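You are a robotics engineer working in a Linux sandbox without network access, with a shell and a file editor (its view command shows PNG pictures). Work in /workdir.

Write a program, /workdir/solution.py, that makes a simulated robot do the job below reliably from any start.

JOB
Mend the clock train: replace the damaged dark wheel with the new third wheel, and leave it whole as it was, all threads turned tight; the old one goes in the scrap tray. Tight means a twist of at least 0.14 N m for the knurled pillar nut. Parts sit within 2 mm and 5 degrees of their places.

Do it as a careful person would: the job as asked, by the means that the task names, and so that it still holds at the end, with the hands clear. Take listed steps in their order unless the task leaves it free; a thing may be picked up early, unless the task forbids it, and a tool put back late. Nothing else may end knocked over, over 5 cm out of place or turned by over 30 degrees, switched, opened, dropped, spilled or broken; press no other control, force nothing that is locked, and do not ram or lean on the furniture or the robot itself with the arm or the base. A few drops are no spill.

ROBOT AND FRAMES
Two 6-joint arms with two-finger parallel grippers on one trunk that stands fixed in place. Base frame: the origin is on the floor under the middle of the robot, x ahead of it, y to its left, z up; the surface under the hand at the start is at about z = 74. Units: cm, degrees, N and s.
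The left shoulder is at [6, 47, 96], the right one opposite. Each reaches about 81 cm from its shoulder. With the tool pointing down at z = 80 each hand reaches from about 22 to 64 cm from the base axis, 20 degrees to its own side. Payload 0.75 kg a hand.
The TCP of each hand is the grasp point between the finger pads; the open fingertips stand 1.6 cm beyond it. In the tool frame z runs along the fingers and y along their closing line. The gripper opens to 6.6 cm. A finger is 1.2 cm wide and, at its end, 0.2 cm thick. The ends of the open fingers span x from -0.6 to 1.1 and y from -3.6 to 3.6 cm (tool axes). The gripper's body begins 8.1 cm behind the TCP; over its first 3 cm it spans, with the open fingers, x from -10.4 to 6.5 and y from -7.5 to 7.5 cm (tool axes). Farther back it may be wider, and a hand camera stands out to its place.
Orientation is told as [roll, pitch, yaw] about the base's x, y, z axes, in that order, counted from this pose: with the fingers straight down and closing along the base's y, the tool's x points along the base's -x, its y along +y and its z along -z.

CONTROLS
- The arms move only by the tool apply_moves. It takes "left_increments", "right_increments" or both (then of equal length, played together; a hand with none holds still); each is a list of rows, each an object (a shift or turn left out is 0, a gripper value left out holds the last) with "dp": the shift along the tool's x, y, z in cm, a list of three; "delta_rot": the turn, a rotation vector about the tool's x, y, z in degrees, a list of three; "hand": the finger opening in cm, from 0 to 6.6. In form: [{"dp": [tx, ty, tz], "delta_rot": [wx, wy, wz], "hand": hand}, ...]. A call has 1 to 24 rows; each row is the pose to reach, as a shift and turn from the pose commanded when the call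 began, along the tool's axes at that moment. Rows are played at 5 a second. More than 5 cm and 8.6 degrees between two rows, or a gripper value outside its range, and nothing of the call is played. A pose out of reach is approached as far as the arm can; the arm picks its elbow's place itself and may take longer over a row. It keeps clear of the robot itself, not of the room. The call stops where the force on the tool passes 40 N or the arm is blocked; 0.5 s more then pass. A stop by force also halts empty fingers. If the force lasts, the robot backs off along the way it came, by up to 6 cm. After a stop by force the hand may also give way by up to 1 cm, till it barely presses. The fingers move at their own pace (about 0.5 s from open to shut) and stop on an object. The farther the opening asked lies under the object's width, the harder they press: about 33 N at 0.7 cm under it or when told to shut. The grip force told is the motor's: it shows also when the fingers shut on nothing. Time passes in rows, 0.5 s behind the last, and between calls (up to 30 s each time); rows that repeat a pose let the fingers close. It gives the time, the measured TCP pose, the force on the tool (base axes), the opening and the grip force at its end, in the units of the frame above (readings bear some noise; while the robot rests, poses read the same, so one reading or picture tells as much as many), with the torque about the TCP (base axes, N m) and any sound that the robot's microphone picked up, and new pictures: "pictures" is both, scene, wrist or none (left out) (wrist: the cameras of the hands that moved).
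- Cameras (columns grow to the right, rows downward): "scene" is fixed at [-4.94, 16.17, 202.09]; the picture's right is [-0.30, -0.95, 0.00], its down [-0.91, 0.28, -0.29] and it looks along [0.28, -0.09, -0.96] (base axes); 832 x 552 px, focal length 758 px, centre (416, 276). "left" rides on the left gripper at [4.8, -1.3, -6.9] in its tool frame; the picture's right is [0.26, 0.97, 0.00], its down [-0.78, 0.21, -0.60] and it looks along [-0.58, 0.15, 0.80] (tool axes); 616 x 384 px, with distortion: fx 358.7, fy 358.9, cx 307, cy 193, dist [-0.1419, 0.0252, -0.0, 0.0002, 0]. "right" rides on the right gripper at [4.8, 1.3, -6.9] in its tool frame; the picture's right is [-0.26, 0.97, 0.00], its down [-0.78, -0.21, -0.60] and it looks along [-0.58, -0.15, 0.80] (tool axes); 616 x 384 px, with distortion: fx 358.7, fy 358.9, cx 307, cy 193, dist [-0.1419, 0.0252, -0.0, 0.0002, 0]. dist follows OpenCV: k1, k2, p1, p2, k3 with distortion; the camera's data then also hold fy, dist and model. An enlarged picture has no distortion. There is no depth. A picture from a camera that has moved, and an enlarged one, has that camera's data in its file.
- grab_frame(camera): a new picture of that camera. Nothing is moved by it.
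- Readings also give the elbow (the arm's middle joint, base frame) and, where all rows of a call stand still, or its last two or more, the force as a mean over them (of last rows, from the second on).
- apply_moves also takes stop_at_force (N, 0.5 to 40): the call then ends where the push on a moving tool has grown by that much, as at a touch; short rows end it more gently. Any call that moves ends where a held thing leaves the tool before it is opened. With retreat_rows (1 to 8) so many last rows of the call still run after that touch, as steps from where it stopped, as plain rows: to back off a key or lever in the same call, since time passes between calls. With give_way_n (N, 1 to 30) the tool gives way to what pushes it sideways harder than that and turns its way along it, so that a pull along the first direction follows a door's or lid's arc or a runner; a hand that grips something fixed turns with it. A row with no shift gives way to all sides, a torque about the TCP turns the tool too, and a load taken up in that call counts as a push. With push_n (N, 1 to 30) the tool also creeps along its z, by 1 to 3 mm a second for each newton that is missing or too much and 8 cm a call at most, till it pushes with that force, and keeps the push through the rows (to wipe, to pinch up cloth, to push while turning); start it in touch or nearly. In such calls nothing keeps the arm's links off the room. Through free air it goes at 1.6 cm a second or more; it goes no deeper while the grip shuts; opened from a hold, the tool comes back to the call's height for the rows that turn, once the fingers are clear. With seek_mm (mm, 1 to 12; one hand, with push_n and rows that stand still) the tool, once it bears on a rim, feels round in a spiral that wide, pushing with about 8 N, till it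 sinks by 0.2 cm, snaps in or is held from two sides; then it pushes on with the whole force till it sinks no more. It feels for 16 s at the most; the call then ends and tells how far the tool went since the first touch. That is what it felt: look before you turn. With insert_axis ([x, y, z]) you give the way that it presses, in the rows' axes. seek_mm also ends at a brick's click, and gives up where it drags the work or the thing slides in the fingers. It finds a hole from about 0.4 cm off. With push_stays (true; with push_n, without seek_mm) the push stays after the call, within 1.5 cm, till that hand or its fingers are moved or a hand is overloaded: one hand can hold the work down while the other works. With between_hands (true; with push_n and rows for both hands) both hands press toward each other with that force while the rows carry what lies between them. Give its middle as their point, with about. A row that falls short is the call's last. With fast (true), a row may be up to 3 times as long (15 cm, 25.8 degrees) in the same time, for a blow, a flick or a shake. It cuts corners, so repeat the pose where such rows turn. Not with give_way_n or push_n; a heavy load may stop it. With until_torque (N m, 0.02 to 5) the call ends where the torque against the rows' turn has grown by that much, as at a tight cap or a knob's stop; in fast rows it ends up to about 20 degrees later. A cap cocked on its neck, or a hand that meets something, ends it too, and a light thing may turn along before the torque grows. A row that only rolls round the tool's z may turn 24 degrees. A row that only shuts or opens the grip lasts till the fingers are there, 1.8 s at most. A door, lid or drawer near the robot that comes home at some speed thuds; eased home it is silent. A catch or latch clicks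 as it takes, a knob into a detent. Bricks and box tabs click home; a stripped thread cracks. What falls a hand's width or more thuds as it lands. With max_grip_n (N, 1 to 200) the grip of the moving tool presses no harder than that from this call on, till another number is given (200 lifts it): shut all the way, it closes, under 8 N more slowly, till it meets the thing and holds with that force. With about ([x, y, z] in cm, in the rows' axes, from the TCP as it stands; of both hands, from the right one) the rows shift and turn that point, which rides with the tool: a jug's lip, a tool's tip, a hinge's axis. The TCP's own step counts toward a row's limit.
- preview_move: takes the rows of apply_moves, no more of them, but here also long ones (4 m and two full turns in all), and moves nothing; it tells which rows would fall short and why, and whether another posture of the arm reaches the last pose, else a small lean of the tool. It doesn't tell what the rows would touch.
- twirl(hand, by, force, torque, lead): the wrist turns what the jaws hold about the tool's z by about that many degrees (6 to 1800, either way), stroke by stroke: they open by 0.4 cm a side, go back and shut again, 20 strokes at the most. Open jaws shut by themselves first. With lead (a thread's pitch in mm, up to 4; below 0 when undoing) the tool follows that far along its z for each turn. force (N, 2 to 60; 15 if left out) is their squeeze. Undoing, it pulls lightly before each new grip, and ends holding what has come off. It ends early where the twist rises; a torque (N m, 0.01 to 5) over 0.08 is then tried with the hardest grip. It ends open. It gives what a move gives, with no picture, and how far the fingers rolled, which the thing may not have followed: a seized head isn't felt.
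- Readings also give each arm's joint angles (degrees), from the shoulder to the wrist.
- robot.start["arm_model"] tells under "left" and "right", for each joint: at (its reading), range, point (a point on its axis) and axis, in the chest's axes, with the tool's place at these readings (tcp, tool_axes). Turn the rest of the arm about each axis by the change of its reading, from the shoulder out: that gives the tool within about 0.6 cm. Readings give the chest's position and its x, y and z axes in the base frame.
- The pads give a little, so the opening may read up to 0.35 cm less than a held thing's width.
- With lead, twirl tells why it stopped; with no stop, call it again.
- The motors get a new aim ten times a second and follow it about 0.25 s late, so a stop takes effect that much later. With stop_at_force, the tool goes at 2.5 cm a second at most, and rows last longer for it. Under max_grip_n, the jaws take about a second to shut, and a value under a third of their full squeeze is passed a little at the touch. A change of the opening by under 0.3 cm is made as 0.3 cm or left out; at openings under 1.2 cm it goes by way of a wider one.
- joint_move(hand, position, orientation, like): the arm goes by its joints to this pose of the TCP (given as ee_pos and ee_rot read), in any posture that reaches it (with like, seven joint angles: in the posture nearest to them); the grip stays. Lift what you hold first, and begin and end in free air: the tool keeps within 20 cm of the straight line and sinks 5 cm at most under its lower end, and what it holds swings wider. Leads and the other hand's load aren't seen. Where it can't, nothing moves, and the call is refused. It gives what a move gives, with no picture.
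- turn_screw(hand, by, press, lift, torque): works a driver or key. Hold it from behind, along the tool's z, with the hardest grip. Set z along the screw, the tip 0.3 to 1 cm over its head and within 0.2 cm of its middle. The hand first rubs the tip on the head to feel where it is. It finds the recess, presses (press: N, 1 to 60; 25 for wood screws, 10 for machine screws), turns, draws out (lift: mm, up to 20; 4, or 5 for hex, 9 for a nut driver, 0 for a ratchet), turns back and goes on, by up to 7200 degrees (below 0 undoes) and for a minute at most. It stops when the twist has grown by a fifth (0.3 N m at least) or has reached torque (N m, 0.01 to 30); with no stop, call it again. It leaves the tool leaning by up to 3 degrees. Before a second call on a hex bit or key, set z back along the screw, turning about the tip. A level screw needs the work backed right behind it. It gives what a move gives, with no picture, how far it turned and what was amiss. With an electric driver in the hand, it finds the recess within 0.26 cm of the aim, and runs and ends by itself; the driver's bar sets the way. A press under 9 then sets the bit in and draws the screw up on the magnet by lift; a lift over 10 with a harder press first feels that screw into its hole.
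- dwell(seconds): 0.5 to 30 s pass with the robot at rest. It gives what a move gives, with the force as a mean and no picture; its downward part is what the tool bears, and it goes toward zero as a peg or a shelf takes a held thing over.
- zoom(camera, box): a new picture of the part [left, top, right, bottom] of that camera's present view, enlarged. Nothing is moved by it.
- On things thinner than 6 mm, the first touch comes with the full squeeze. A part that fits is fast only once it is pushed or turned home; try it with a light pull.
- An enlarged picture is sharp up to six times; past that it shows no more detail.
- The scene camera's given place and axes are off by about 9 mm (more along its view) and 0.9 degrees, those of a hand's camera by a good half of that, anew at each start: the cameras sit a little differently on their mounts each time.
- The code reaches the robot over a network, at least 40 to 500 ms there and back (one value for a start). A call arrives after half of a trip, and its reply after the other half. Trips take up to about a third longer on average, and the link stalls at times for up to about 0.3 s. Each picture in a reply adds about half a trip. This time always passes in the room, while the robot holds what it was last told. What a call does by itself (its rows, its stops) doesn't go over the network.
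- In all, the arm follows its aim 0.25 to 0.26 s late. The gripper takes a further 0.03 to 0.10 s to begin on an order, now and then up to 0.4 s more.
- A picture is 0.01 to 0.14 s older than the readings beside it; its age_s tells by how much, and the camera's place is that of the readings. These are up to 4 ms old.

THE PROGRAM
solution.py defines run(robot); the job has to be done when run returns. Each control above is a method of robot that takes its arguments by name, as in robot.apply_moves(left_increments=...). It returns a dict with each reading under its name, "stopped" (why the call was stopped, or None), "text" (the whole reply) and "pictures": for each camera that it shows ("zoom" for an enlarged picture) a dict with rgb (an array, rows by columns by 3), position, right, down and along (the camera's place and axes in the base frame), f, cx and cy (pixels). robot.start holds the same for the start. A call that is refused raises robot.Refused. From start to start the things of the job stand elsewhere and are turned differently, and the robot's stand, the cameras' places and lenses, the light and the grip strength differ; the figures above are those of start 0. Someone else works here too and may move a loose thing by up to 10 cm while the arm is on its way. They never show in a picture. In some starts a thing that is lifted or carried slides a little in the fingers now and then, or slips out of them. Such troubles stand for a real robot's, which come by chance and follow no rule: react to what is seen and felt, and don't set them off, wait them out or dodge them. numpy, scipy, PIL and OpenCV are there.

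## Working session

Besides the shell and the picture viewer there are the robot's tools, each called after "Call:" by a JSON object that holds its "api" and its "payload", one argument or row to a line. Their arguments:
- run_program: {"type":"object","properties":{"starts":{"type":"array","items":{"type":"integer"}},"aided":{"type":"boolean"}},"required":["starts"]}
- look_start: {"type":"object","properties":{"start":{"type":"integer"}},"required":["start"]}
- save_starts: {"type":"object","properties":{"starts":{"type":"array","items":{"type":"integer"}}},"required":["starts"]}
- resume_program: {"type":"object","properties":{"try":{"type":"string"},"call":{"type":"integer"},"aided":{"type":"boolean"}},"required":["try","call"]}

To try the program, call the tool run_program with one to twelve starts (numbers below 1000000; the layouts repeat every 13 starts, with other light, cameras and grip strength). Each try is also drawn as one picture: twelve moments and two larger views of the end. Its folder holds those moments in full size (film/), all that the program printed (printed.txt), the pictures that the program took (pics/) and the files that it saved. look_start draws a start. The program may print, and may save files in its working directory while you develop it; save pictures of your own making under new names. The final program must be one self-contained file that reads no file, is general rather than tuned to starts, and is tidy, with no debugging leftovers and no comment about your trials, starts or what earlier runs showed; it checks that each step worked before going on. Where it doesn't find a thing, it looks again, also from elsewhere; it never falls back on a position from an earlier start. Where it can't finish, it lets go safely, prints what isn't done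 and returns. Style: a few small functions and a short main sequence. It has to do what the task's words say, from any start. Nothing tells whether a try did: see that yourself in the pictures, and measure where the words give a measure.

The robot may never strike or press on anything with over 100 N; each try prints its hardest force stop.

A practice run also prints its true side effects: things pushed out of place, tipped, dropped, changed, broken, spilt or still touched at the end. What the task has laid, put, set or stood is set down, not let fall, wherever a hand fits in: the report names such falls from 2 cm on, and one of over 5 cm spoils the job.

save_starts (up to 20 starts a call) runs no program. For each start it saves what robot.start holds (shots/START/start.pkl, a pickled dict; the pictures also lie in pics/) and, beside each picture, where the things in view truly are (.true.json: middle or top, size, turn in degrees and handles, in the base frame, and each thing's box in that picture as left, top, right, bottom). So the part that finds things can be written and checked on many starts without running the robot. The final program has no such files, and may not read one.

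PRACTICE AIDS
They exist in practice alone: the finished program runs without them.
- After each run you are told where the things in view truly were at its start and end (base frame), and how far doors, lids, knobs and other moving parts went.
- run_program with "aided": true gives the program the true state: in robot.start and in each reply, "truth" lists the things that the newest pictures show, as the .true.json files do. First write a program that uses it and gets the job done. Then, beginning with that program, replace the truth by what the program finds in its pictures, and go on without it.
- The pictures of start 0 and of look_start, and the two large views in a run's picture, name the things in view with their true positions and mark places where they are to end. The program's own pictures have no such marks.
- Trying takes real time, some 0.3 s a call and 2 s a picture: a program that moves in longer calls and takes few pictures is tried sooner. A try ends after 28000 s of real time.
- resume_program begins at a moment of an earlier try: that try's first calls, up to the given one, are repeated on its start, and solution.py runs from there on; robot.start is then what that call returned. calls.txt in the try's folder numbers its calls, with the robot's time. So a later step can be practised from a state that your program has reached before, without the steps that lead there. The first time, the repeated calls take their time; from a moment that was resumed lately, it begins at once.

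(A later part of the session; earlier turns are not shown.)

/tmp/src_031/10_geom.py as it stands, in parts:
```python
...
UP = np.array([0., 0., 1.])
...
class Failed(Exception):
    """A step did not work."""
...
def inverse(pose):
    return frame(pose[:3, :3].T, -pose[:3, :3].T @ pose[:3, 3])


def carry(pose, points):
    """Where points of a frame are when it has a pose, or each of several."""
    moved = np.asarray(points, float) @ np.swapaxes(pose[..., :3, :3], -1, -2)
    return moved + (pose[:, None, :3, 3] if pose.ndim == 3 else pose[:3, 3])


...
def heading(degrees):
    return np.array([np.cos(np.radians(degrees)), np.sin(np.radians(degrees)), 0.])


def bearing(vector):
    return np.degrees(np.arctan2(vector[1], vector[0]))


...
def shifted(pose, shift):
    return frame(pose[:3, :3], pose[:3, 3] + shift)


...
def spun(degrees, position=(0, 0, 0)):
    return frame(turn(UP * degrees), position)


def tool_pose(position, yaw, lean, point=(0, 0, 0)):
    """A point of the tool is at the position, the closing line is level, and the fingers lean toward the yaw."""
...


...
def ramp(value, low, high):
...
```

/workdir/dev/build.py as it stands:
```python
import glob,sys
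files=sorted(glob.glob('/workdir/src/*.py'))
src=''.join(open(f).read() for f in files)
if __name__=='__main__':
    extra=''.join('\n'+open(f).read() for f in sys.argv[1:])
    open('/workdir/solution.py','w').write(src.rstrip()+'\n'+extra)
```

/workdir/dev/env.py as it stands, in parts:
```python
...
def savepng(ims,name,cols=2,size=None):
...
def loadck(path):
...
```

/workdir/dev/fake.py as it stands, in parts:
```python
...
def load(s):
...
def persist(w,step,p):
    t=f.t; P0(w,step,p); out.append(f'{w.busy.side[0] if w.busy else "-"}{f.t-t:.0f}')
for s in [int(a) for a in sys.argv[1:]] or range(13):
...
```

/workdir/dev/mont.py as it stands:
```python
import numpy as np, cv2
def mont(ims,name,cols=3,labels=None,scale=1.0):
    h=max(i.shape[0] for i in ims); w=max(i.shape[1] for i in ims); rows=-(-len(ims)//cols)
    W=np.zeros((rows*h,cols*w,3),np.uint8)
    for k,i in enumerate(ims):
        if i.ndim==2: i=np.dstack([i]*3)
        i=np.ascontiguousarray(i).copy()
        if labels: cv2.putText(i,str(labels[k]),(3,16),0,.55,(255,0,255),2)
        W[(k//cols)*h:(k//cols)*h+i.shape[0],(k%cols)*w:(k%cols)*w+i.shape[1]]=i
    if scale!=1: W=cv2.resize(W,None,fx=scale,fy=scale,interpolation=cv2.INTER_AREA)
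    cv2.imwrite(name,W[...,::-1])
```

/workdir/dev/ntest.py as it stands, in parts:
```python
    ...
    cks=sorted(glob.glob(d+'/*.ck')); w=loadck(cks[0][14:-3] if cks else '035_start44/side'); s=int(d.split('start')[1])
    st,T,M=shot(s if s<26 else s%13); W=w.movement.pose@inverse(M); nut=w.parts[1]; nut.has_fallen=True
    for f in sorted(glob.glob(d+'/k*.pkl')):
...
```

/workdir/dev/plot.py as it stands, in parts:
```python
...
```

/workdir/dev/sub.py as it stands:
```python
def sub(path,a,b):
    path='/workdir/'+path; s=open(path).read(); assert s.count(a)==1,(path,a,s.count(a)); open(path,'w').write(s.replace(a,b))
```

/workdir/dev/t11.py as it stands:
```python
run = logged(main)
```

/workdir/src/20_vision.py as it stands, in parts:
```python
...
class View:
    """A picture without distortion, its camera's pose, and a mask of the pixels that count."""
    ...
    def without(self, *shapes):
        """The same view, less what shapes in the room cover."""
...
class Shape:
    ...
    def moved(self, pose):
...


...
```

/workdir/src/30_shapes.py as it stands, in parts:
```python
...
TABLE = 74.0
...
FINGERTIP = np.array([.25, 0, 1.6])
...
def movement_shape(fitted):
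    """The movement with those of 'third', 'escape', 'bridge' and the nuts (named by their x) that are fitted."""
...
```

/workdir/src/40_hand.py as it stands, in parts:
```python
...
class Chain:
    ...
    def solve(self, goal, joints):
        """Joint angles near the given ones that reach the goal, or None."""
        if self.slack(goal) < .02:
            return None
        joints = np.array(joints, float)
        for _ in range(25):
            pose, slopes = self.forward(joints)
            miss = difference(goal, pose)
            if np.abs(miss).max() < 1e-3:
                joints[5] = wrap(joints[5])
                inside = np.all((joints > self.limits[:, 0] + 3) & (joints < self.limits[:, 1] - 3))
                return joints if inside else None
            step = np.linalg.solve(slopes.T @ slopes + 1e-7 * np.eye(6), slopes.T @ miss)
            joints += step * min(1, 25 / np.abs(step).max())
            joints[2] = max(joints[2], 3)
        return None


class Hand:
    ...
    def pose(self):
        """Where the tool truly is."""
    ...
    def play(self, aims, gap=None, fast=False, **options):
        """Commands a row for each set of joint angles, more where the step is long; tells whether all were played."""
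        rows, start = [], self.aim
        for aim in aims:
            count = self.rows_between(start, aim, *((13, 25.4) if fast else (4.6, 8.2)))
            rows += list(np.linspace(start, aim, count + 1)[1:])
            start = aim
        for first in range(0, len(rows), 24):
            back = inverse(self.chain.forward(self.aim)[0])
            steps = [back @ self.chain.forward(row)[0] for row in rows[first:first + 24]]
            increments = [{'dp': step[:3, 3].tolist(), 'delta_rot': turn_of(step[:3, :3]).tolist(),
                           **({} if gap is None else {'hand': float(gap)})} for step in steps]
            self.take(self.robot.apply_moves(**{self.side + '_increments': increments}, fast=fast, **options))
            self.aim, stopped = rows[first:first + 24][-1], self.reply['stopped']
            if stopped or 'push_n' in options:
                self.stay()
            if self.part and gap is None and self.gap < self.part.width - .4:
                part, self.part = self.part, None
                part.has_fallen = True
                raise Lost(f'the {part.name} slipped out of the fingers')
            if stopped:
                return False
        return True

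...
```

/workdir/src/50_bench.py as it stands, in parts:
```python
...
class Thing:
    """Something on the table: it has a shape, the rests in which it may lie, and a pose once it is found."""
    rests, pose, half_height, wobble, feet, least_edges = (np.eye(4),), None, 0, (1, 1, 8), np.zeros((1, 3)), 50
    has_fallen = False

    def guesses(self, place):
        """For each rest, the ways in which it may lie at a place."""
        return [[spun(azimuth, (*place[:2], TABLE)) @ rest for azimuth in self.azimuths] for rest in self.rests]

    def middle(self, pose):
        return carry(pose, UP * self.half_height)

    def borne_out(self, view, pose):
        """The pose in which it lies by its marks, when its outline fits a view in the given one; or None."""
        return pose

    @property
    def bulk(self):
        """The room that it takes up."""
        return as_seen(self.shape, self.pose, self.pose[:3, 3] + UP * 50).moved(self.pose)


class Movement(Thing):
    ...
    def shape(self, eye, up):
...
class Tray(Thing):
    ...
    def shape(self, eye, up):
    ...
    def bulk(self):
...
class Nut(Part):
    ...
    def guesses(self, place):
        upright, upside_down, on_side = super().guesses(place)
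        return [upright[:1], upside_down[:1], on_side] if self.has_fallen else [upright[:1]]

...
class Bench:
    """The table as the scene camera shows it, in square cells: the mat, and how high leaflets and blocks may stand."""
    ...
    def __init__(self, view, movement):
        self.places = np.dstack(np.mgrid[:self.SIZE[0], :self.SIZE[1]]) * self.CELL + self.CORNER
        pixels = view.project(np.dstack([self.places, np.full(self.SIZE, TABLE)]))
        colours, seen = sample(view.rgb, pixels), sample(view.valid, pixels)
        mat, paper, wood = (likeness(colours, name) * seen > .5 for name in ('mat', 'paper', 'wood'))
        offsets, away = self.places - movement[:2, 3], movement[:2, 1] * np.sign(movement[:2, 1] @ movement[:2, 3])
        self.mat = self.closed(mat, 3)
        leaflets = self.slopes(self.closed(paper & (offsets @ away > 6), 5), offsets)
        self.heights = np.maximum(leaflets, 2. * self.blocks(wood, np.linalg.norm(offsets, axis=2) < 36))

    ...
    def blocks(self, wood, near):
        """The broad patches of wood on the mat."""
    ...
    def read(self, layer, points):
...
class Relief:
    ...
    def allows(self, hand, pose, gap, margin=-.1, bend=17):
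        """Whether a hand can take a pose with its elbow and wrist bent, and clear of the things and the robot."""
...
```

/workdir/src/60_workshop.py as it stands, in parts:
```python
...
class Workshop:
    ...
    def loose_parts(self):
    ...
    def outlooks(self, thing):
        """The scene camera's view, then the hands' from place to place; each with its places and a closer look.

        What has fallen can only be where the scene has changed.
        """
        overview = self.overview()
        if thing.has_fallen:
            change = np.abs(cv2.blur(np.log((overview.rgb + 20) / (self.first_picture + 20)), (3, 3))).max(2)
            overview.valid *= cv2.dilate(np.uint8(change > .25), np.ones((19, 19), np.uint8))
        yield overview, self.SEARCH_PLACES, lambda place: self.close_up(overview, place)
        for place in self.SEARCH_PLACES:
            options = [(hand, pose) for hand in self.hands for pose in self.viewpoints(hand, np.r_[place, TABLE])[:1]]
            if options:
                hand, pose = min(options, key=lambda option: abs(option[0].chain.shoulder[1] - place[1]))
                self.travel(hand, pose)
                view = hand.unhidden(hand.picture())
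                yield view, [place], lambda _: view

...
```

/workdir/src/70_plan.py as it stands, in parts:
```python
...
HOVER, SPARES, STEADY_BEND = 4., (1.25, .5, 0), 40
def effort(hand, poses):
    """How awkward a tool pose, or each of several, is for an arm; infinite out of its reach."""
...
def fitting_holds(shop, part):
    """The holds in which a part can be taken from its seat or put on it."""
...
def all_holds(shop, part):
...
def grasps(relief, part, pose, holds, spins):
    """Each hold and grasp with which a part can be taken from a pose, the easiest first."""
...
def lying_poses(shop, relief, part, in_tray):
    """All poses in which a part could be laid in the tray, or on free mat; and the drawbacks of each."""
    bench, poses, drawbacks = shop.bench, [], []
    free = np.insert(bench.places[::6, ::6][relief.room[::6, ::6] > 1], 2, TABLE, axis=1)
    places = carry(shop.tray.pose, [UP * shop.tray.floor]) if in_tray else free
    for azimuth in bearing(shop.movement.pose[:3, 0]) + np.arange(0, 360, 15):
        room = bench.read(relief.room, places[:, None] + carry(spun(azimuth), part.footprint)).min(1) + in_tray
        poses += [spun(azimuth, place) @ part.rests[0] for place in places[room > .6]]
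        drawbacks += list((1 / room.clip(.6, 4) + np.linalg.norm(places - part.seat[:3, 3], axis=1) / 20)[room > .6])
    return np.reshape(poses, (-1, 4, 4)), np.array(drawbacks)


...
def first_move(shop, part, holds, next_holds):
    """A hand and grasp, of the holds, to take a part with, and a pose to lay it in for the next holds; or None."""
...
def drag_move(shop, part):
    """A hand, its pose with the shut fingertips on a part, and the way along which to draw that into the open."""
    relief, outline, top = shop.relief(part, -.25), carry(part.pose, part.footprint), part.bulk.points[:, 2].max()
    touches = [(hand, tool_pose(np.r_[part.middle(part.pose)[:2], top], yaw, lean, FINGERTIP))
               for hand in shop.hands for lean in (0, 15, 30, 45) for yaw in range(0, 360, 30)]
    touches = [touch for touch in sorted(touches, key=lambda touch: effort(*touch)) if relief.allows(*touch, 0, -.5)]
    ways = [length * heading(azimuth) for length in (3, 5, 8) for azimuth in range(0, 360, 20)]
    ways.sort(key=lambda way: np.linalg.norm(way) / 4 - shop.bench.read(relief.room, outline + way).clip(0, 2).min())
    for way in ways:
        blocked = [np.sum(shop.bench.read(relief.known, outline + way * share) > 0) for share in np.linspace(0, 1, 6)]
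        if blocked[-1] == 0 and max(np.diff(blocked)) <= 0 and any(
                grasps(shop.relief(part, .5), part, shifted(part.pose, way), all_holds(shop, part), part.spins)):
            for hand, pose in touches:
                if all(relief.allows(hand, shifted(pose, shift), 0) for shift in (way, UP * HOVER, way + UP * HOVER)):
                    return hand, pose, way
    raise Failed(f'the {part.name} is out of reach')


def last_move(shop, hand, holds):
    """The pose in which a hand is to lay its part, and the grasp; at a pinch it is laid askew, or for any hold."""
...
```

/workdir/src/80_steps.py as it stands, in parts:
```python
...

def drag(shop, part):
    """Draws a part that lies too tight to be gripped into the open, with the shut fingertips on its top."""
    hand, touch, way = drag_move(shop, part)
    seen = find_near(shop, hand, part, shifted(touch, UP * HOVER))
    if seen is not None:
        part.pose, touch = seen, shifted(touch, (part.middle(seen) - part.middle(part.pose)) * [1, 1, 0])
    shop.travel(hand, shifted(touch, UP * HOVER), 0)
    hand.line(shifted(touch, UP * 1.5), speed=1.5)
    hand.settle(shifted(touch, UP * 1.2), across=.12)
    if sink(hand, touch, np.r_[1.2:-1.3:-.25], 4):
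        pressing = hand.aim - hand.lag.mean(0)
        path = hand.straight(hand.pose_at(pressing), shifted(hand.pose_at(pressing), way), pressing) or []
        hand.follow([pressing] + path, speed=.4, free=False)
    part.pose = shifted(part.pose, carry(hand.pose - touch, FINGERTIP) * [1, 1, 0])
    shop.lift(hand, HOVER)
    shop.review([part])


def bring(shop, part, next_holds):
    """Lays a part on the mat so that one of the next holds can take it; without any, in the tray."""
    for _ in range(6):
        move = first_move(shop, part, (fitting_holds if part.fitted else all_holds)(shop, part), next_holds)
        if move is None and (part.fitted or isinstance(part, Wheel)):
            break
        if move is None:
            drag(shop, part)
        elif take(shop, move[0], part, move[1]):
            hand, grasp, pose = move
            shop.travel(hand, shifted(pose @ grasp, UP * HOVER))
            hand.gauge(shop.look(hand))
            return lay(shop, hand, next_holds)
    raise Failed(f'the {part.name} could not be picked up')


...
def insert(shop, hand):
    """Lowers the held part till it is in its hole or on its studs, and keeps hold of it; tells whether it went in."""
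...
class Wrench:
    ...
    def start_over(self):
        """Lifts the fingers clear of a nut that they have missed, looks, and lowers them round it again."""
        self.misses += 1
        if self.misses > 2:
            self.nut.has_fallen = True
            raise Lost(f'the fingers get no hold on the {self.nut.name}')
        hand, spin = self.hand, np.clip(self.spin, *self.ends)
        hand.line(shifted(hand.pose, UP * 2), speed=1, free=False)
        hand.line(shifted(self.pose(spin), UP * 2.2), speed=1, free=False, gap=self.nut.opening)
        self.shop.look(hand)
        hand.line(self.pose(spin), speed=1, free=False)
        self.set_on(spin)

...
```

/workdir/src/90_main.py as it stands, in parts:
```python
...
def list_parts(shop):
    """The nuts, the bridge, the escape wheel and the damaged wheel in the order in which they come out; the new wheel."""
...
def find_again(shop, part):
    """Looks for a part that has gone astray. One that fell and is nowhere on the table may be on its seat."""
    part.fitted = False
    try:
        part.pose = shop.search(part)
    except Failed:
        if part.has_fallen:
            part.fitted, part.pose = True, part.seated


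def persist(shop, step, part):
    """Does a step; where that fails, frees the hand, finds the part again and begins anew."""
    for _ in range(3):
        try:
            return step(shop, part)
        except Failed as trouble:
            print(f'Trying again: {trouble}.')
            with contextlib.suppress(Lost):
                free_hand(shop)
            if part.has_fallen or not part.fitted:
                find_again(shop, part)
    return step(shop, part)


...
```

```bash
cd /workdir; cat dev/drop.py
```

```text
"""Planning only: a part dropped anywhere on the mat -> is there a way to a fitting hold? python3 dev/drop.py index rest n"""
exec(open('/workdir/dev/env.py').read())
idx,rest,n=map(int,sys.argv[1:4]); rng=np.random.default_rng(1); tot=[]
for s in (14,15,18,20,21,23,24,29):
    w=loadck(f'028_start{s}/scrap4'); part=w.parts[idx]; res=[]
    for h in w.hands: h.part=None
    relief=w.relief(part); free=w.bench.places[::4,::4][relief.room[::4,::4]>1]
    free=free[np.linalg.norm(free-w.movement.pose[:2,3],axis=1)<24]
    while len(res)<n:
        place=np.r_[free[rng.integers(len(free))],TABLE]; sp=spun(rng.uniform(0,360),place)
        if w.bench.read(relief.room,carry(sp,part.footprint)).min()<=0: continue
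        part.pose=start=sp@part.rests[rest]; holds=fitting_holds(w,part); t=time.time(); moves=0
        try:
            while moves<5:
                if any(o for spare in SPARES[1:] for o in grasps(w.relief(part,spare),part,part.pose,holds,part.spins)): break
                plan=first_move(w,part,all_holds(w,part),holds); hand,grasp=plan[:2]
                hand.part,hand.hold=part,inverse(grasp)
                try: pose,_=last_move(w,hand,holds)
                finally: hand.part=None
                part.pose=pose if pose[2,2]>.4 or idx==3 and grasp[2,2]<.15 else spun(bearing(pose[:3,2]),(*part.middle(pose)[:2],74))@part.rests[0]; moves+=1
        except Failed: moves=9
        res.append(moves)
        if moves>=5 and len(sys.argv)>4: print('   ',s,moves,place[:2],'az %.0f'%bearing(start[:3,2]),'%.1fs'%(time.time()-t))
    print(s,res); tot+=res
print(np.bincount(tot))
```

```bash
cd /workdir; cat > dev/drop.py <<'E'
"""Planning only: a part dropped anywhere near the movement -> is there a way to a fitting hold? python3 dev/drop.py index rest n [v]"""
exec(open('/workdir/dev/env.py').read())
idx,rest,n=map(int,sys.argv[1:4]); rng=np.random.default_rng(1); tot=[]; ims=[]
for s in (14,15,18,20,21,23,24,29):
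    w=loadck(f'028_start{s}/'+('take_out1' if idx<3 else 'scrap4')); part=w.parts[idx]; res=[]; part.fitted=False
    for h in w.hands: h.part=None
    f=sorted(glob.glob(f'/workdir/runs/028_start{s}/pics/*_scene.json'))
    pic=json.load(open(f[3])); pic['rgb']=cv2.imread(f[3][:-4]+'png')[...,::-1]; v=View(pic,w.gains); v.pose=w.camera_fix@v.pose
    w.bench=Bench(v.without(movement_shape(Movement().fitted).moved(w.movement.pose),w.tray.bulk),w.movement.pose)
    ims.append(np.dstack([w.bench.heights.clip(0,4)*60,w.bench.mat*160,w.relief(part).known.clip(0,10)*25])[40:340,100:460][::-1,::-1])
    relief=w.relief(part,-.25); free=w.bench.places[::2,::2][relief.known[::2,::2]==0]
    free=free[(np.linalg.norm(free-part.seat[:2,3],axis=1)<14)]
    while len(res)<n:
        place=np.r_[free[rng.integers(len(free))],TABLE]; sp=spun(bearing(part.seat[:3,0])+rng.normal()*(20 if idx==2 else 200),place)
        if w.bench.read(relief.known,carry(sp@part.rests[rest],part.shape(UP*50,UP).points if idx!=2 else part.footprint[:-12])).max()>0: continue
        part.pose=start=sp@part.rests[rest]; holds=fitting_holds(w,part); t=time.time(); moves=''
        try:
            while len(moves)<5:
                if any(o for spare in SPARES[1:] for o in grasps(w.relief(part,spare),part,part.pose,holds,part.spins)): break
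                plan=first_move(w,part,all_holds(w,part),holds)
                if plan is None:
                    hand,touch,way=drag_move(w,part); part.pose=shifted(part.pose,way); moves+='d'; continue
                hand,grasp=plan[:2]
                hand.part,hand.hold=part,inverse(grasp)
                try: pose,_=last_move(w,hand,holds)
                finally: hand.part=None
                part.pose=pose if pose[2,2]>.4 or idx==3 and grasp[2,2]<.15 else spun(bearing(pose[:3,2]),(*part.middle(pose)[:2],74))@part.rests[2 if idx<2 else 0]; moves+='m'
        except Failed: moves+='X'
        res.append(moves or '-')
        if ('X' in moves or len(moves)>4) and len(sys.argv)>4: print('   ',s,moves,carry(inverse(w.movement.pose),place)[:2],place[:2],'az %.0f'%bearing(start[:3,0]),'%.1fs'%(time.time()-t))
    print(s,*res); tot+=res
savepng(ims,'blk',4,(288,240))
E
(python3 dev/drop.py 2 0 14 v > /tmp/f1.txt 2>&1 &); python3 dev/drop.py 0 0 14 v 2>&1 | tail -30; sleep 10; cat /tmp/f1.txt
```

```text
15 X X X m - X X X X X X X X X
18 - - - - - - - - - - - - - -
    20 X [-12.42   3.51] [60.5 -7.5] az -72 0.7s
    20 X [-14.24   8.79] [ 65.5 -10. ] az 19 1.5s
    20 X [-12.1    6.69] [ 62.5 -10. ] az -15 1.1s
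    20 X [-11.04   7.06] [ 62. -11.] az -84 1.4s
    20 X [-16.38  10.18] [68.  -9.5] az 49 1.6s
20 d X X X m - X - - - - m - X
    21 X [-13.8    7.32] [62.5 -8.5] az -174 0.3s
    21 X [-5.67  7.01] [ 56.5 -14. ] az -2 0.3s
    21 X [-13.44   4.85] [60.5 -7. ] az 91 0.4s
    21 X [-13.06   0.96] [57.5 -4.5] az 155 0.3s
    21 X [-12.04   8.39] [ 62.  -10.5] az -80 0.4s
21 d - - X - - X - X - - X - X
    23 X [-8.79  8.62] [64.  -9.5] az -171 0.5s
    23 X [-2.06  7.6 ] [ 58.5 -13.5] az 6 0.8s
    23 X [-1.37 10.44] [ 60. -16.] az -146 0.8s
    23 X [-13.     4.35] [64.  -3.5] az 179 0.4s
    23 X [-11.25   6.84] [64.5 -6.5] az -68 0.6s
    23 X [-15.85   7.17] [68.  -3.5] az -170 0.4s
    23 X [-13.01   5.06] [64.5 -4. ] az 177 0.4s
    23 X [-5.26 10.06] [ 62.5 -13. ] az 99 0.6s
23 X X X m X dm dm X - X m dm X X
    24 X [-8.54 13.37] [51.  11.5] az 152 1.2s
    24 X [-1.06 10.31] [48.  4.] az 115 1.3s
24 - - X d - - d - d - - - X -
    29 X [-10.24   7.78] [64.5 -9. ] az -28 0.7s
    29 X [-13.43   6.01] [65.5 -5.5] az 177 0.5s
    29 X [-6.    7.07] [ 61.  -11.5] az 112 1.0s
29 m - d - d m d - d X m X X m
14 - - d - d - - d d - - - - -
    15 X [-4.83  7.66] [ 62.  -11.5] az -140 0.2s
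    15 X [-9.8   9.01] [66.5 -9. ] az -148 0.2s
    15 X [-4.16 10.5 ] [ 63.5 -14. ] az -137 0.2s
    15 X [2.59 8.11] [ 57. -17.] az -132 0.1s
    15 X [-7.7  11.16] [ 66.5 -12. ] az -135 0.2s
    15 X [-3.1  10.86] [ 63. -15.] az -141 0.2s
    15 X [4.35 9.19] [ 56.5 -19. ] az -147 0.1s
    15 X [0.82 8.44] [ 58.5 -16. ] az -144 0.2s
    15 X [-6.98 10.46] [ 65.5 -12. ] az -135 0.2s
    15 X [-10.85   8.64] [67. -8.] az -129 0.2s
    15 X [-9.78  7.6 ] [65.5 -8. ] az -128 0.2s
    15 X [ 3.27 10.24] [ 58. -19.] az -153 0.1s
    15 X [-4.48  8.02] [ 62. -12.] az -141 0.2s
15 X X X X X X X X X X X - X X
18 - - - d - - - - - - - d d -
    20 X [-5.09 12.42] [ 61.5 -19. ] az -115 0.2s
    20 X [-7.54 10.63] [ 62. -16.] az -117 0.2s
    20 X [ 2.33 13.55] [ 57. -25.] az -142 0.2s
    20 X [ 0.21 13.53] [ 58.5 -23.5] az -129 0.3s
    20 X [ 3.26 -9.06] [40.5 -9.5] az -144 0.1s
    20 X [-7.18  9.57] [ 61.  -15.5] az -100 0.1s
20 X - d - - X X d X - X - X -
    21 X [2.81 8.46] [ 51.5 -21. ] az -132 0.1s
    21 X [-6.73  7.36] [ 57.5 -13.5] az -132 0.1s
    21 X [-6.74  8.77] [ 58.5 -14.5] az -135 0.1s
    21 X [10.94  8.15] [ 45.5 -26.5] az -139 0.1s
    21 X [-1.   -8.17] [42.5 -6.5] az -142 0.1s
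    21 X [-7.44  8.77] [ 59. -14.] az -133 0.1s
    21 X [-6.73  7.36] [ 57.5 -13.5] az -130 0.1s
    21 X [-5.67  7.72] [ 57.  -14.5] az -130 0.1s
21 X X X X - - - - X X - X - X
    23 X [-1.71  8.67] [ 59.  -14.5] az -126 0.1s
    23 X [-2.78  9.72] [ 60.5 -14.5] az -130 0.2s
    23 X [-6.67  9.34] [ 63.  -11.5] az -132 0.1s
    23 X [-7.37  7.93] [ 62.5 -10. ] az -136 0.1s
    23 X [-8.07  7.92] [63.  -9.5] az -142 0.1s
    23 X [3.59 9.05] [ 55.5 -18.5] az -124 0.1s
    23 X [ 3.93 10.12] [ 56.  -19.5] az -127 0.2s
    23 X [0.76 8.33] [ 57. -16.] az -138 0.1s
    23 X [-7.37  8.63] [ 63.  -10.5] az -121 0.1s
23 X X X - X d X X X X X d - d
    24 X [-4.07  9.83] [47.5  7. ] az -90 0.2s
    24 X [-2.57  9.32] [47.   5.5] az -98 0.2s
    24 X [-3.57  9.83] [47.5  6.5] az -98 0.2s
    24 X [-3.08  8.83] [46.5  6. ] az -98 0.2s
    24 X [-3.2  -7.67] [30.  6.] az -88 0.1s
    24 X [ 3.94 11.27] [49. -1.] az -75 0.1s
    24 X [-2.7  -7.18] [30.5  5.5] az -89 0.2s
    24 X [-3.55 11.83] [49.5  6.5] az -94 0.2s
24 X X X - X X X d d d - X d X
    29 X [-11.3    8.13] [65.5 -8.5] az -131 0.1s
    29 X [-11.3    7.43] [65. -8.] az -133 0.1s
    29 X [-6.35  8.13] [ 62. -12.] az -130 0.1s
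    29 X [-3.52 10.25] [ 61.5 -15.5] az -131 0.2s
29 - - d d - X d - X - d X - X
```

View /tmp/blk.png

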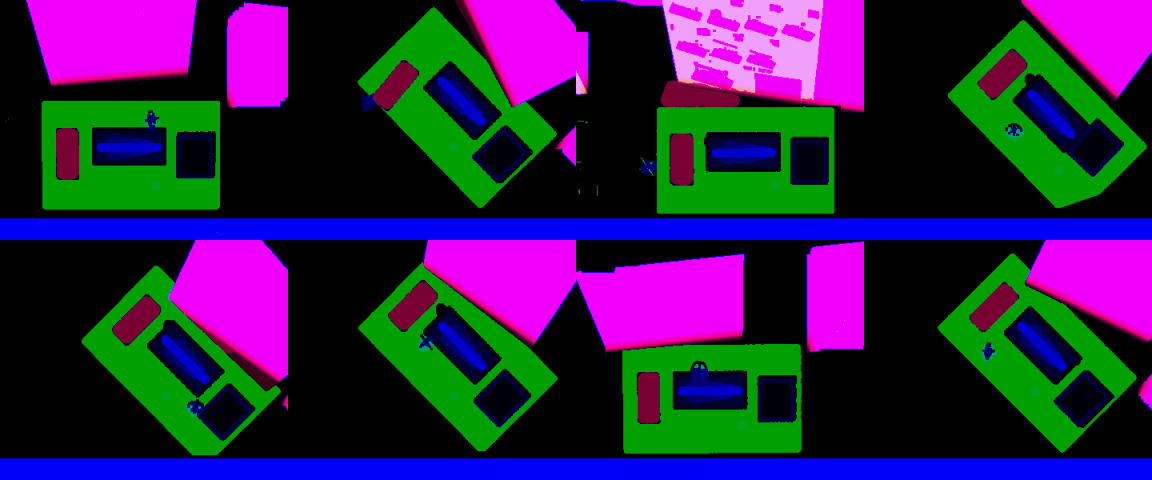

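```bash
cd /workdir; python3 - <<'E'
exec(open('dev/sub.py').read())
sub('src/50_bench.py',"self.blocks(wood, np.linalg.norm(offsets, axis=2) < 36))","self.blocks(wood, (np.linalg.norm(offsets, axis=2) < 36) & (leaflets == 0)))")
E
cat > /tmp/d1.py <<'E'
exec(open('/workdir/dev/env.py').read())
for s,place,az in ((20,(40.5,-9.5),-144),(21,(42.5,-6.5),-142),(24,(30,6),-88),(24,(30.5,5.5),-89)):
    w=loadck(f'028_start{s}/take_out1'); part=w.parts[2]; part.fitted=False; w.bench.heights=w.bench.leaflets
    for h in w.hands: h.part=None
    part.pose=spun(az,(*place,74)); shop=w
    print(s,[p.middle(p.pose) for p in w.loose_parts() if p is not part])
    relief, outline, top = shop.relief(part, -.25), carry(part.pose, part.footprint), part.bulk.points[:, 2].max()
    touches = [(hand, tool_pose(np.r_[part.middle(part.pose)[:2], top], yaw, lean, FINGERTIP)) for hand in shop.hands for lean in (0, 15, 30, 45) for yaw in range(0, 360, 30)]
    print(' touches',sum(relief.allows(*t,0,-.5) for t in touches))
    for way in [length * heading(azimuth) for length in (3, 5, 8) for azimuth in range(0, 360, 20)]:
        blocked = [int(np.sum(shop.bench.read(relief.known, outline + way * share) > 0)) for share in np.linspace(0, 1, 6)]
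        if blocked[-1]<2: print('  ',way[:2],blocked,any(grasps(shop.relief(part, .5), part, shifted(part.pose, way), all_holds(shop, part), part.spins)))
E
python3 /tmp/d1.py | head -70
```

```text
20 [array([37.5, -8.5, 74.7]), array([ 31.5, -16. ,  74.7]), array([43.72, -2.2 , 75.83])]
 touches 26
   [2.82 1.03] [0, 0, 0, 0, 0, 1] False
   [2.3  1.93] [0, 0, 0, 0, 0, 0] False
   [-1.5 -2.6] [0, 3, 2, 3, 3, 1] False
   [-1.39  7.88] [0, 5, 7, 11, 4, 1] False
   [-4.    6.93] [0, 6, 9, 7, 4, 0] True
   [-6.13  5.14] [0, 9, 14, 10, 5, 0] True
   [-7.52  2.74] [0, 8, 13, 10, 3, 0] True
   [-8.  0.] [0, 8, 9, 4, 2, 1] True
21 [array([43.5,  0.5, 74.7]), array([36. , -7. , 74.7]), array([ 32.53, -15.92,  75.84])]
 touches 28
   [2.3  1.93] [0, 0, 0, 0, 0, 0] False
   [1.5 2.6] [0, 0, 0, 0, 0, 0] False
   [-3.  0.] [0, 0, 0, 0, 0, 1] False
   [-2.82 -1.03] [0, 0, 0, 1, 1, 1] False
   [3.83 3.21] [0, 0, 0, 0, 0, 0] False
   [2.5  4.33] [0, 0, 0, 0, 0, 1] False
   [6.13 5.14] [0, 0, 0, 0, 0, 1] False
   [4.   6.93] [0, 0, 0, 1, 2, 1] False
   [-1.39  7.88] [0, 0, 4, 8, 5, 1] False
   [-4.    6.93] [0, 1, 3, 7, 2, 0] True
   [-6.13  5.14] [0, 1, 4, 6, 2, 0] True
   [-7.52  2.74] [0, 0, 3, 8, 4, 1] False
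24 [array([27. , 12.5, 74.7]), array([27. , -7. , 74.7]), array([43.01,  6.17, 77.  ])]
 touches 22
   [-0.52  2.95] [0, 0, 0, 0, 0, 0] False
   [-0.52 -2.95] [0, 0, 0, 0, 0, 0] False
   [-4.7   1.71] [0, 1, 2, 4, 3, 1] False
   [-5.  0.] [0, 2, 4, 4, 2, 0] False
   [-4.7  -1.71] [0, 1, 2, 4, 3, 1] False
   [-0.87 -4.92] [0, 0, 0, 0, 0, 0] True
   [-6.13  5.14] [0, 2, 2, 2, 1, 0] False
   [-7.52  2.74] [0, 2, 4, 1, 0, 0] False
   [-8.  0.] [0, 2, 4, 0, 0, 0] False
   [-7.52 -2.74] [0, 1, 4, 1, 0, 0] False
   [-6.13 -5.14] [0, 2, 2, 4, 2, 0] False
24 [array([27. , 12.5, 74.7]), array([27. , -7. , 74.7]), array([43.01,  6.17, 77.  ])]
 touches 22
   [-0.52  2.95] [3, 3, 0, 0, 0, 0] False
   [-1.5  2.6] [3, 0, 0, 0, 0, 1] False
   [-1.5 -2.6] [3, 0, 0, 0, 0, 1] True
   [-0.52 -2.95] [3, 3, 0, 0, 0, 0] False
   [-0.87  4.92] [3, 2, 0, 0, 0, 0] False
   [-5.  0.] [3, 0, 1, 2, 2, 1] True
   [-0.87 -4.92] [3, 2, 0, 0, 0, 0] False
   [-6.13  5.14] [3, 0, 3, 4, 2, 1] False
   [-7.52  2.74] [3, 1, 2, 3, 0, 0] False
   [-8.  0.] [3, 1, 2, 1, 0, 0] False
   [-7.52 -2.74] [3, 2, 3, 2, 0, 0] False
   [-6.13 -5.14] [3, 0, 3, 6, 1, 0] False
   [-1.39 -7.88] [3, 0, 0, 0, 0, 0] False
```

```bash
cd /workdir; cat > /tmp/e4.py <<'E'
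exec(open('dev/sub.py').read())
B='src/50_bench.py'; W='src/60_workshop.py'; P='src/70_plan.py'; S='src/80_steps.py'; M='src/90_main.py'
sub('src/40_hand.py','''                part.has_fallen = True
''','')
sub(S,'''            self.nut.has_fallen = True
''','')
sub(B,"    has_fallen = False\n","    astray = False\n")
sub(B,"if self.has_fallen else","if self.astray else")
sub(W,"What has fallen can only be where the scene has changed.","What has gone astray is only sought where the scene has changed.")
sub(W,"if thing.has_fallen:","if thing.astray:")
sub(M,'''    """Looks for a part that has gone astray. One that fell and is nowhere on the table may be on its seat."""
    part.fitted = False
''','''    """Looks for a part that has gone astray. If it is nowhere on the table, it may have fallen onto its seat."""
    part.fitted, part.astray = False, True
''')
sub(M,'''        if part.has_fallen:
            part.fitted, part.pose = True, part.seated
''','''        part.fitted, part.pose = True, part.seated
''')
sub(M,"if part.has_fallen or not part.fitted:","if isinstance(trouble, Lost) or part.astray or not part.fitted:")
sub(P,'''and the way along which to draw that into the open."""''','''and the way to draw that into the open; or None."""''')
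sub(P,'''    raise Failed(f'the {part.name} is out of reach')
''','''    return None
''')
sub(S,'''def drag(shop, part):
    """Draws a part that lies too tight to be gripped into the open, with the shut fingertips on its top."""
    hand, touch, way = drag_move(shop, part)
''','''def drag(shop, part, hand, touch, way):
    """Draws a part along the table, with the shut fingertips on its top."""
''')
sub(S,'''def bring(shop, part, next_holds):''','''def make_room(shop, part):
    """Draws a part that lies too tight to be gripped into the open, or else moves the nearest nut out of its way."""
    move = None if isinstance(part, Wheel) else drag_move(shop, part)
    if move:
        return drag(shop, part, *move)
    outline = carry(part.pose, part.footprint)
    nuts = [(np.linalg.norm(outline - nut.middle(nut.pose), axis=1).min(), nut) for nut in shop.loose_parts()
            if isinstance(nut, Nut) and not isinstance(part, Nut)]
    distance, nut = min(nuts, key=lambda each: each[0], default=(np.inf, None))
    if distance > 6:
        raise Failed(f'the {part.name} lies out of reach')
    return bring(shop, nut, fitting_holds(shop, nut))


def bring(shop, part, next_holds):''')
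sub(S,'''        if move is None and (part.fitted or isinstance(part, Wheel)):
            break
        if move is None:
            drag(shop, part)
''','''        if move is None and part.fitted:
            raise Failed(f'there is no place to lay the {part.name}')
        if move is None:
            make_room(shop, part)
''')
sub('dev/drop.py','''                    hand,touch,way=drag_move(w,part); part.pose=shifted(part.pose,way); moves+='d'; continue
''','''                    make_room(w,part); continue
''')
sub('dev/drop.py','''for s in (14,''','''def drag(w,part,hand,touch,way):
    global moves; part.pose=shifted(part.pose,way); moves+='d'
def bring(w,nut,holds):
    global moves; plan=first_move(w,nut,all_holds(w,nut),holds); moves+='n'
    if plan is None: raise Failed()
    nut.pose=plan[2]
for s in (14,''')
sub('dev/drop.py',"        part.pose=start=","        for p,q in zip(w.parts,poses): p.pose=q\n        part.pose=start=")
sub('dev/drop.py',"    relief=w.relief(part,-.25);","    poses=[p.pose for p in w.parts]; relief=w.relief(part,-.25);")
sub('dev/drop.py',"axis=1)<14)]","axis=1)<14)&(carry(inverse(w.movement.pose),np.insert(free,2,74,axis=1))[:,1]<0)]")
E
python3 /tmp/e4.py; sed -i 's/nut.has_fallen=True/nut.astray=True/' dev/ntest.py; (python3 dev/drop.py 2 0 20 v > /tmp/f1.txt 2>&1 &); python3 dev/drop.py 1 0 14 v 2>&1 | tail -30; sleep 15; cat /tmp/f1.txt
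```

```text
14 - - - - - - - - - - - - - -
15 - - - - - - - - - - - - - -
18 - - - - - - - - - - - - - -
20 - - - - - - - - - - - - - -
    21 X [12.77 -4.92] [ 35.  -18.5] az -0 0.3s
21 - d - - - - - - - X - - - -
    23 X [13.55 -1.49] [ 41. -18.] az 157 0.3s
23 - - - - - X - - - - - - - d
24 - - - - - - - - d - - - - -
29 - - - - - - - - - - - - - -
14 - d - - - - d - - n - - - - d - - - - -
15 n nd nd - - - - nd - - - nnd nd nd - nd nd - - -
18 nnd - - d - nd d nd d - nnd - - d - - - d - -
    20 nnnnn [ 4.66 -6.93] [ 41. -12.] az -133 5.1s
    20 nnnnn [-2.04 -8.76] [44.5 -6. ] az -136 3.1s
    20 nX [-4.87 -8.79] [46.5 -4. ] az -124 0.7s
    20 X [-9.81 -9.55] [49.5  0. ] az -123 0.1s
    20 nX [-5.59 -7.39] [48.  -4.5] az -138 0.8s
    20 nnnnn [ 1.13 -7.67] [43. -9.] az -138 5.2s
20 nnnnn n nd nd nnnnn n - nX X nnd - - nX nd d nd - nnnnn n nnnd
21 - d - d - d - d - d d d - - - - - - - -
    23 nnnnn [ 4.4  -8.62] [42.5 -6.5] az -139 6.5s
23 - - - d nnnnn - nd - - - - - - nd - n - - - -
24 - nd nd - d nd nd - d - d nd - - - - - nd - -
29 - - d - - - nd d d d - - - - d - - - d nd
```

```bash
cd /workdir; cat > /tmp/e5.py <<'E'
exec(open('dev/sub.py').read())
B='src/50_bench.py'; P='src/70_plan.py'
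sub(P,'''    """All poses in which a part could be laid in the tray, or on free mat; and the drawbacks of each."""''',
'''    """All poses in which a part could be laid in the tray, or on free mat; and the drawbacks of each.

    The nuts are to leave the mat beside the movement to the bridge.
    """''')
sub(P,'''    for azimuth in bearing(shop.movement.pose[:3, 0]) + np.arange(0, 360, 15):
''','''    detour = np.linalg.norm(places - part.seat[:3, 3], axis=1) / 20
    if isinstance(part, Nut):
        detour += 1.5 * ramp(np.abs(carry(inverse(shop.movement.pose), places)[:, 0]), 16, 11)
    for azimuth in bearing(shop.movement.pose[:3, 0]) + np.arange(0, 360, 15):
''')
sub(P,"(1 / room.clip(.6, 4) + np.linalg.norm(places - part.seat[:3, 3], axis=1) / 20)[room > .6]","(1 / room.clip(.6, 4) + detour)[room > .6]")
sub('dev/fake.py',"out.append(f'{w.busy.side[0] if w.busy else \"-\"}{f.t-t:.0f}')","out.append(f'{w.busy.side[0] if w.busy else \"-\"}{f.t-t:.0f}'+('(%.0f,%.0f,%.0f)'%(*carry(inverse(w.movement.pose),p.middle(p.pose))[:2],bearing((inverse(w.movement.pose)@p.pose)[:3,0])) if step is take_out else ''))")
E
python3 /tmp/e5.py; (python3 dev/fake.py 0 1 2 3 4 5 6 > /tmp/f1.txt 2>&1 &) ; python3 dev/fake.py 7 8 9 10 11 12 > /tmp/f2.txt 2>&1; sleep 25; cat /tmp/f1.txt /tmp/f2.txt | cut -c1-200
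```

```text
0 sim 605 calls 264 cpu 13 l83(-24,-12,-142) r89(16,-12,148) l27(1,-11,0) l24(-9,-15,-9) -38 l57 l28 l31 r110 l109
1 sim 583 calls 250 cpu 12 l83(-17,10,-144) r88(16,10,-166) l27(1,-11,0) r31(16,-14,64) -32 r30 r29 l37 r109 l109
2 sim 755 calls 345 cpu 11 r170(-2,-13,-34) r82(17,-15,-136) r22(4,-15,15) r23(23,-15,-0) -33 r62 r29 r32 r104 r191
3 sim 714 calls 326 cpu 11 r155(-4,-13,-40) r83(16,9,-168) r22(10,-14,-0) r24(23,9,-15) -33 r30 r29 r32 r104 r198
4 sim 574 calls 249 cpu 13 l82(-16,9,-131) r88(17,-9,-152) l27(8,-12,-15) l24(-19,-15,36) -39 l28 l28 l33 r109 l109
5 sim 570 calls 248 cpu 14 l84(-18,10,-150) r89(17,-12,156) r23(-1,-11,-0) r25(25,-14,25) -34 l28 r33 r32 r105 l110
6 sim 591 calls 253 cpu 14 l83(-19,11,-159) r88(17,10,-168) l27(-5,-10,15) r33(8,9,-141) -36 r30 r32 l37 r109 l109
7 sim 682 calls 292 cpu 12 r142(13,-10,-68) r82(20,-10,-150) r23(10,-15,-0) r24(24,-14,-0) -34 r36 r29 r32 r104 r171
8 sim 724 calls 309 cpu 12 r141(-10,-12,-54) r83(16,-14,178) r21(2,-11,-15) r28(-4,-16,-161) -36 r68 r35 r31 r104 r172
9 sim 709 calls 303 cpu 12 r156(15,-9,-65) r82(21,-8,-153) r22(-1,-16,-0) r26(18,-14,-64) -33 r38 r30 r32 r104 r182
10 sim 753 calls 345 cpu 12 r171(-3,-13,-36) r82(17,-14,-139) r22(4,-16,-0) r23(23,-14,15) -33 r61 r30 r32 r104 r191
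11 sim 630 calls 265 cpu 15 l81(-17,-14,-116) r89(17,9,178) l27(1,-12,0) l24(-23,-15,-9) -37 l33 l29 l32 r109 l163
12 sim 595 calls 262 cpu 14 l83(-21,10,-144) r89(22,9,133) l26(1,-11,-0) l24(-14,-14,-24) -37 l49 l29 l32 r109 l109
```

```bash
cd /workdir; cat > /tmp/d2.py <<'E'
import sys; sys.argv=['x','99']
src=open('/workdir/dev/fake.py').read().split('W=Workshop; P0')[0]; exec(src)
w,f=load(11); list_parts(w); nut=w.parts[0]
H=fitting_holds(w,nut); print([(round(h[0],1),h[1].side[0],h[2]) for h in H])
hand,grasp,pose=first_move(w,nut,H,H); print(hand.side,pose[:3,3]); nut.fitted=False; nut.pose=pose
for spare in SPARES:
    print(spare,[(h[1].side[0],h[2],round(float(h[0]+effort(h[1],pose@g)),1)) for h,g in list(grasps(w.relief(nut,spare),nut,pose,H,nut.spins))[:5]])
E
python3 /tmp/d2.py; python3 dev/fake.py t11 11 >/dev/null; grep -n -A12 '== fit first' /tmp/log.txt | cut -c1-150
```

```text
[(np.float64(1.9), 'l', 0), (np.float64(2.9), 'l', 15), (np.float64(3.4), 'l', 23), (np.float64(3.8), 'l', 30), (np.float64(7.4), 'l', 37), (np.float64(11.2), 'r', 37), (np.float64(17.9), 'r', 30)]
left [27. 23. 74.]
1.25 [('l', 0, 2.1), ('l', 15, 4.4), ('l', 15, 4.7), ('l', 15, 5.0)]
0.5 [('l', 0, 2.1), ('l', 15, 3.8), ('l', 15, 4.1), ('l', 15, 4.4), ('l', 23, 4.6)]
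0 [('l', 0, 2.1), ('l', 15, 3.8), ('l', 15, 4.1), ('l', 15, 4.4), ('l', 23, 4.6)]
106:== fit first pillar nut t 460.5 20:17
107-  settle True [0. 0. 0.] [ 0.  0. -0.] dt 0.0
108-  settle True [-0.  0.  0.] [0.09 0.09 0.  ] dt 0.9
109- SEEK from [-0.15  0.    1.05] F [0 0 0] lag [ 0.  0. -0.]
110-   stay [0. 0. 0.] dt 1.0 F [0 0 0]
111-   touch None end [0.  0.  0.6] dt 11.0 stopped True F [0 0 0] 
112-   stroke t 502.2 undone 6.11 J3 97 [ 0.  0. -0.] [ 0.05 -0.    0.18] F [0 0 0] Tz 0 2.0900000000000003 0 0.00>0.00
113-   stroke t 506.7 undone 5.56 J3 70 [ 0.05 -0.    0.18] [0.1  0.   0.39] F [0 0 0] Tz 0 2.0900000000000003 0 -0.00>-0.00
114-   pull False ['0.00/0N', '0.00/0N', '0.00/0N', '0.00/0N']
115-  settle True [0. 0. 0.] [ 0. -0.  0.] dt 0.0
116-   stroke t 526.7 undone 4.67 J3 69 [-0. -0. -0.] [-0.  0. -0.] F [0 0 0] Tz 0 2.0900000000000003 0 -0.00>-0.00
117-  settle True [0. 0. 0.] [ 0. -0.  0.] dt 0.0
118-   stroke t 541.1 undone 3.78 J3 70 [-0. -0. -0.] [-0.  0. -0.] F [0 0 0] Tz 0 2.0900000000000003 0 -0.00>-0.00
```

```bash
cd /workdir; python3 dev/build.py dev/t_common.py dev/t11.py; rm -rf /tmp/src_039; cp -r src /tmp/src_039
```

```text
(no output)
```

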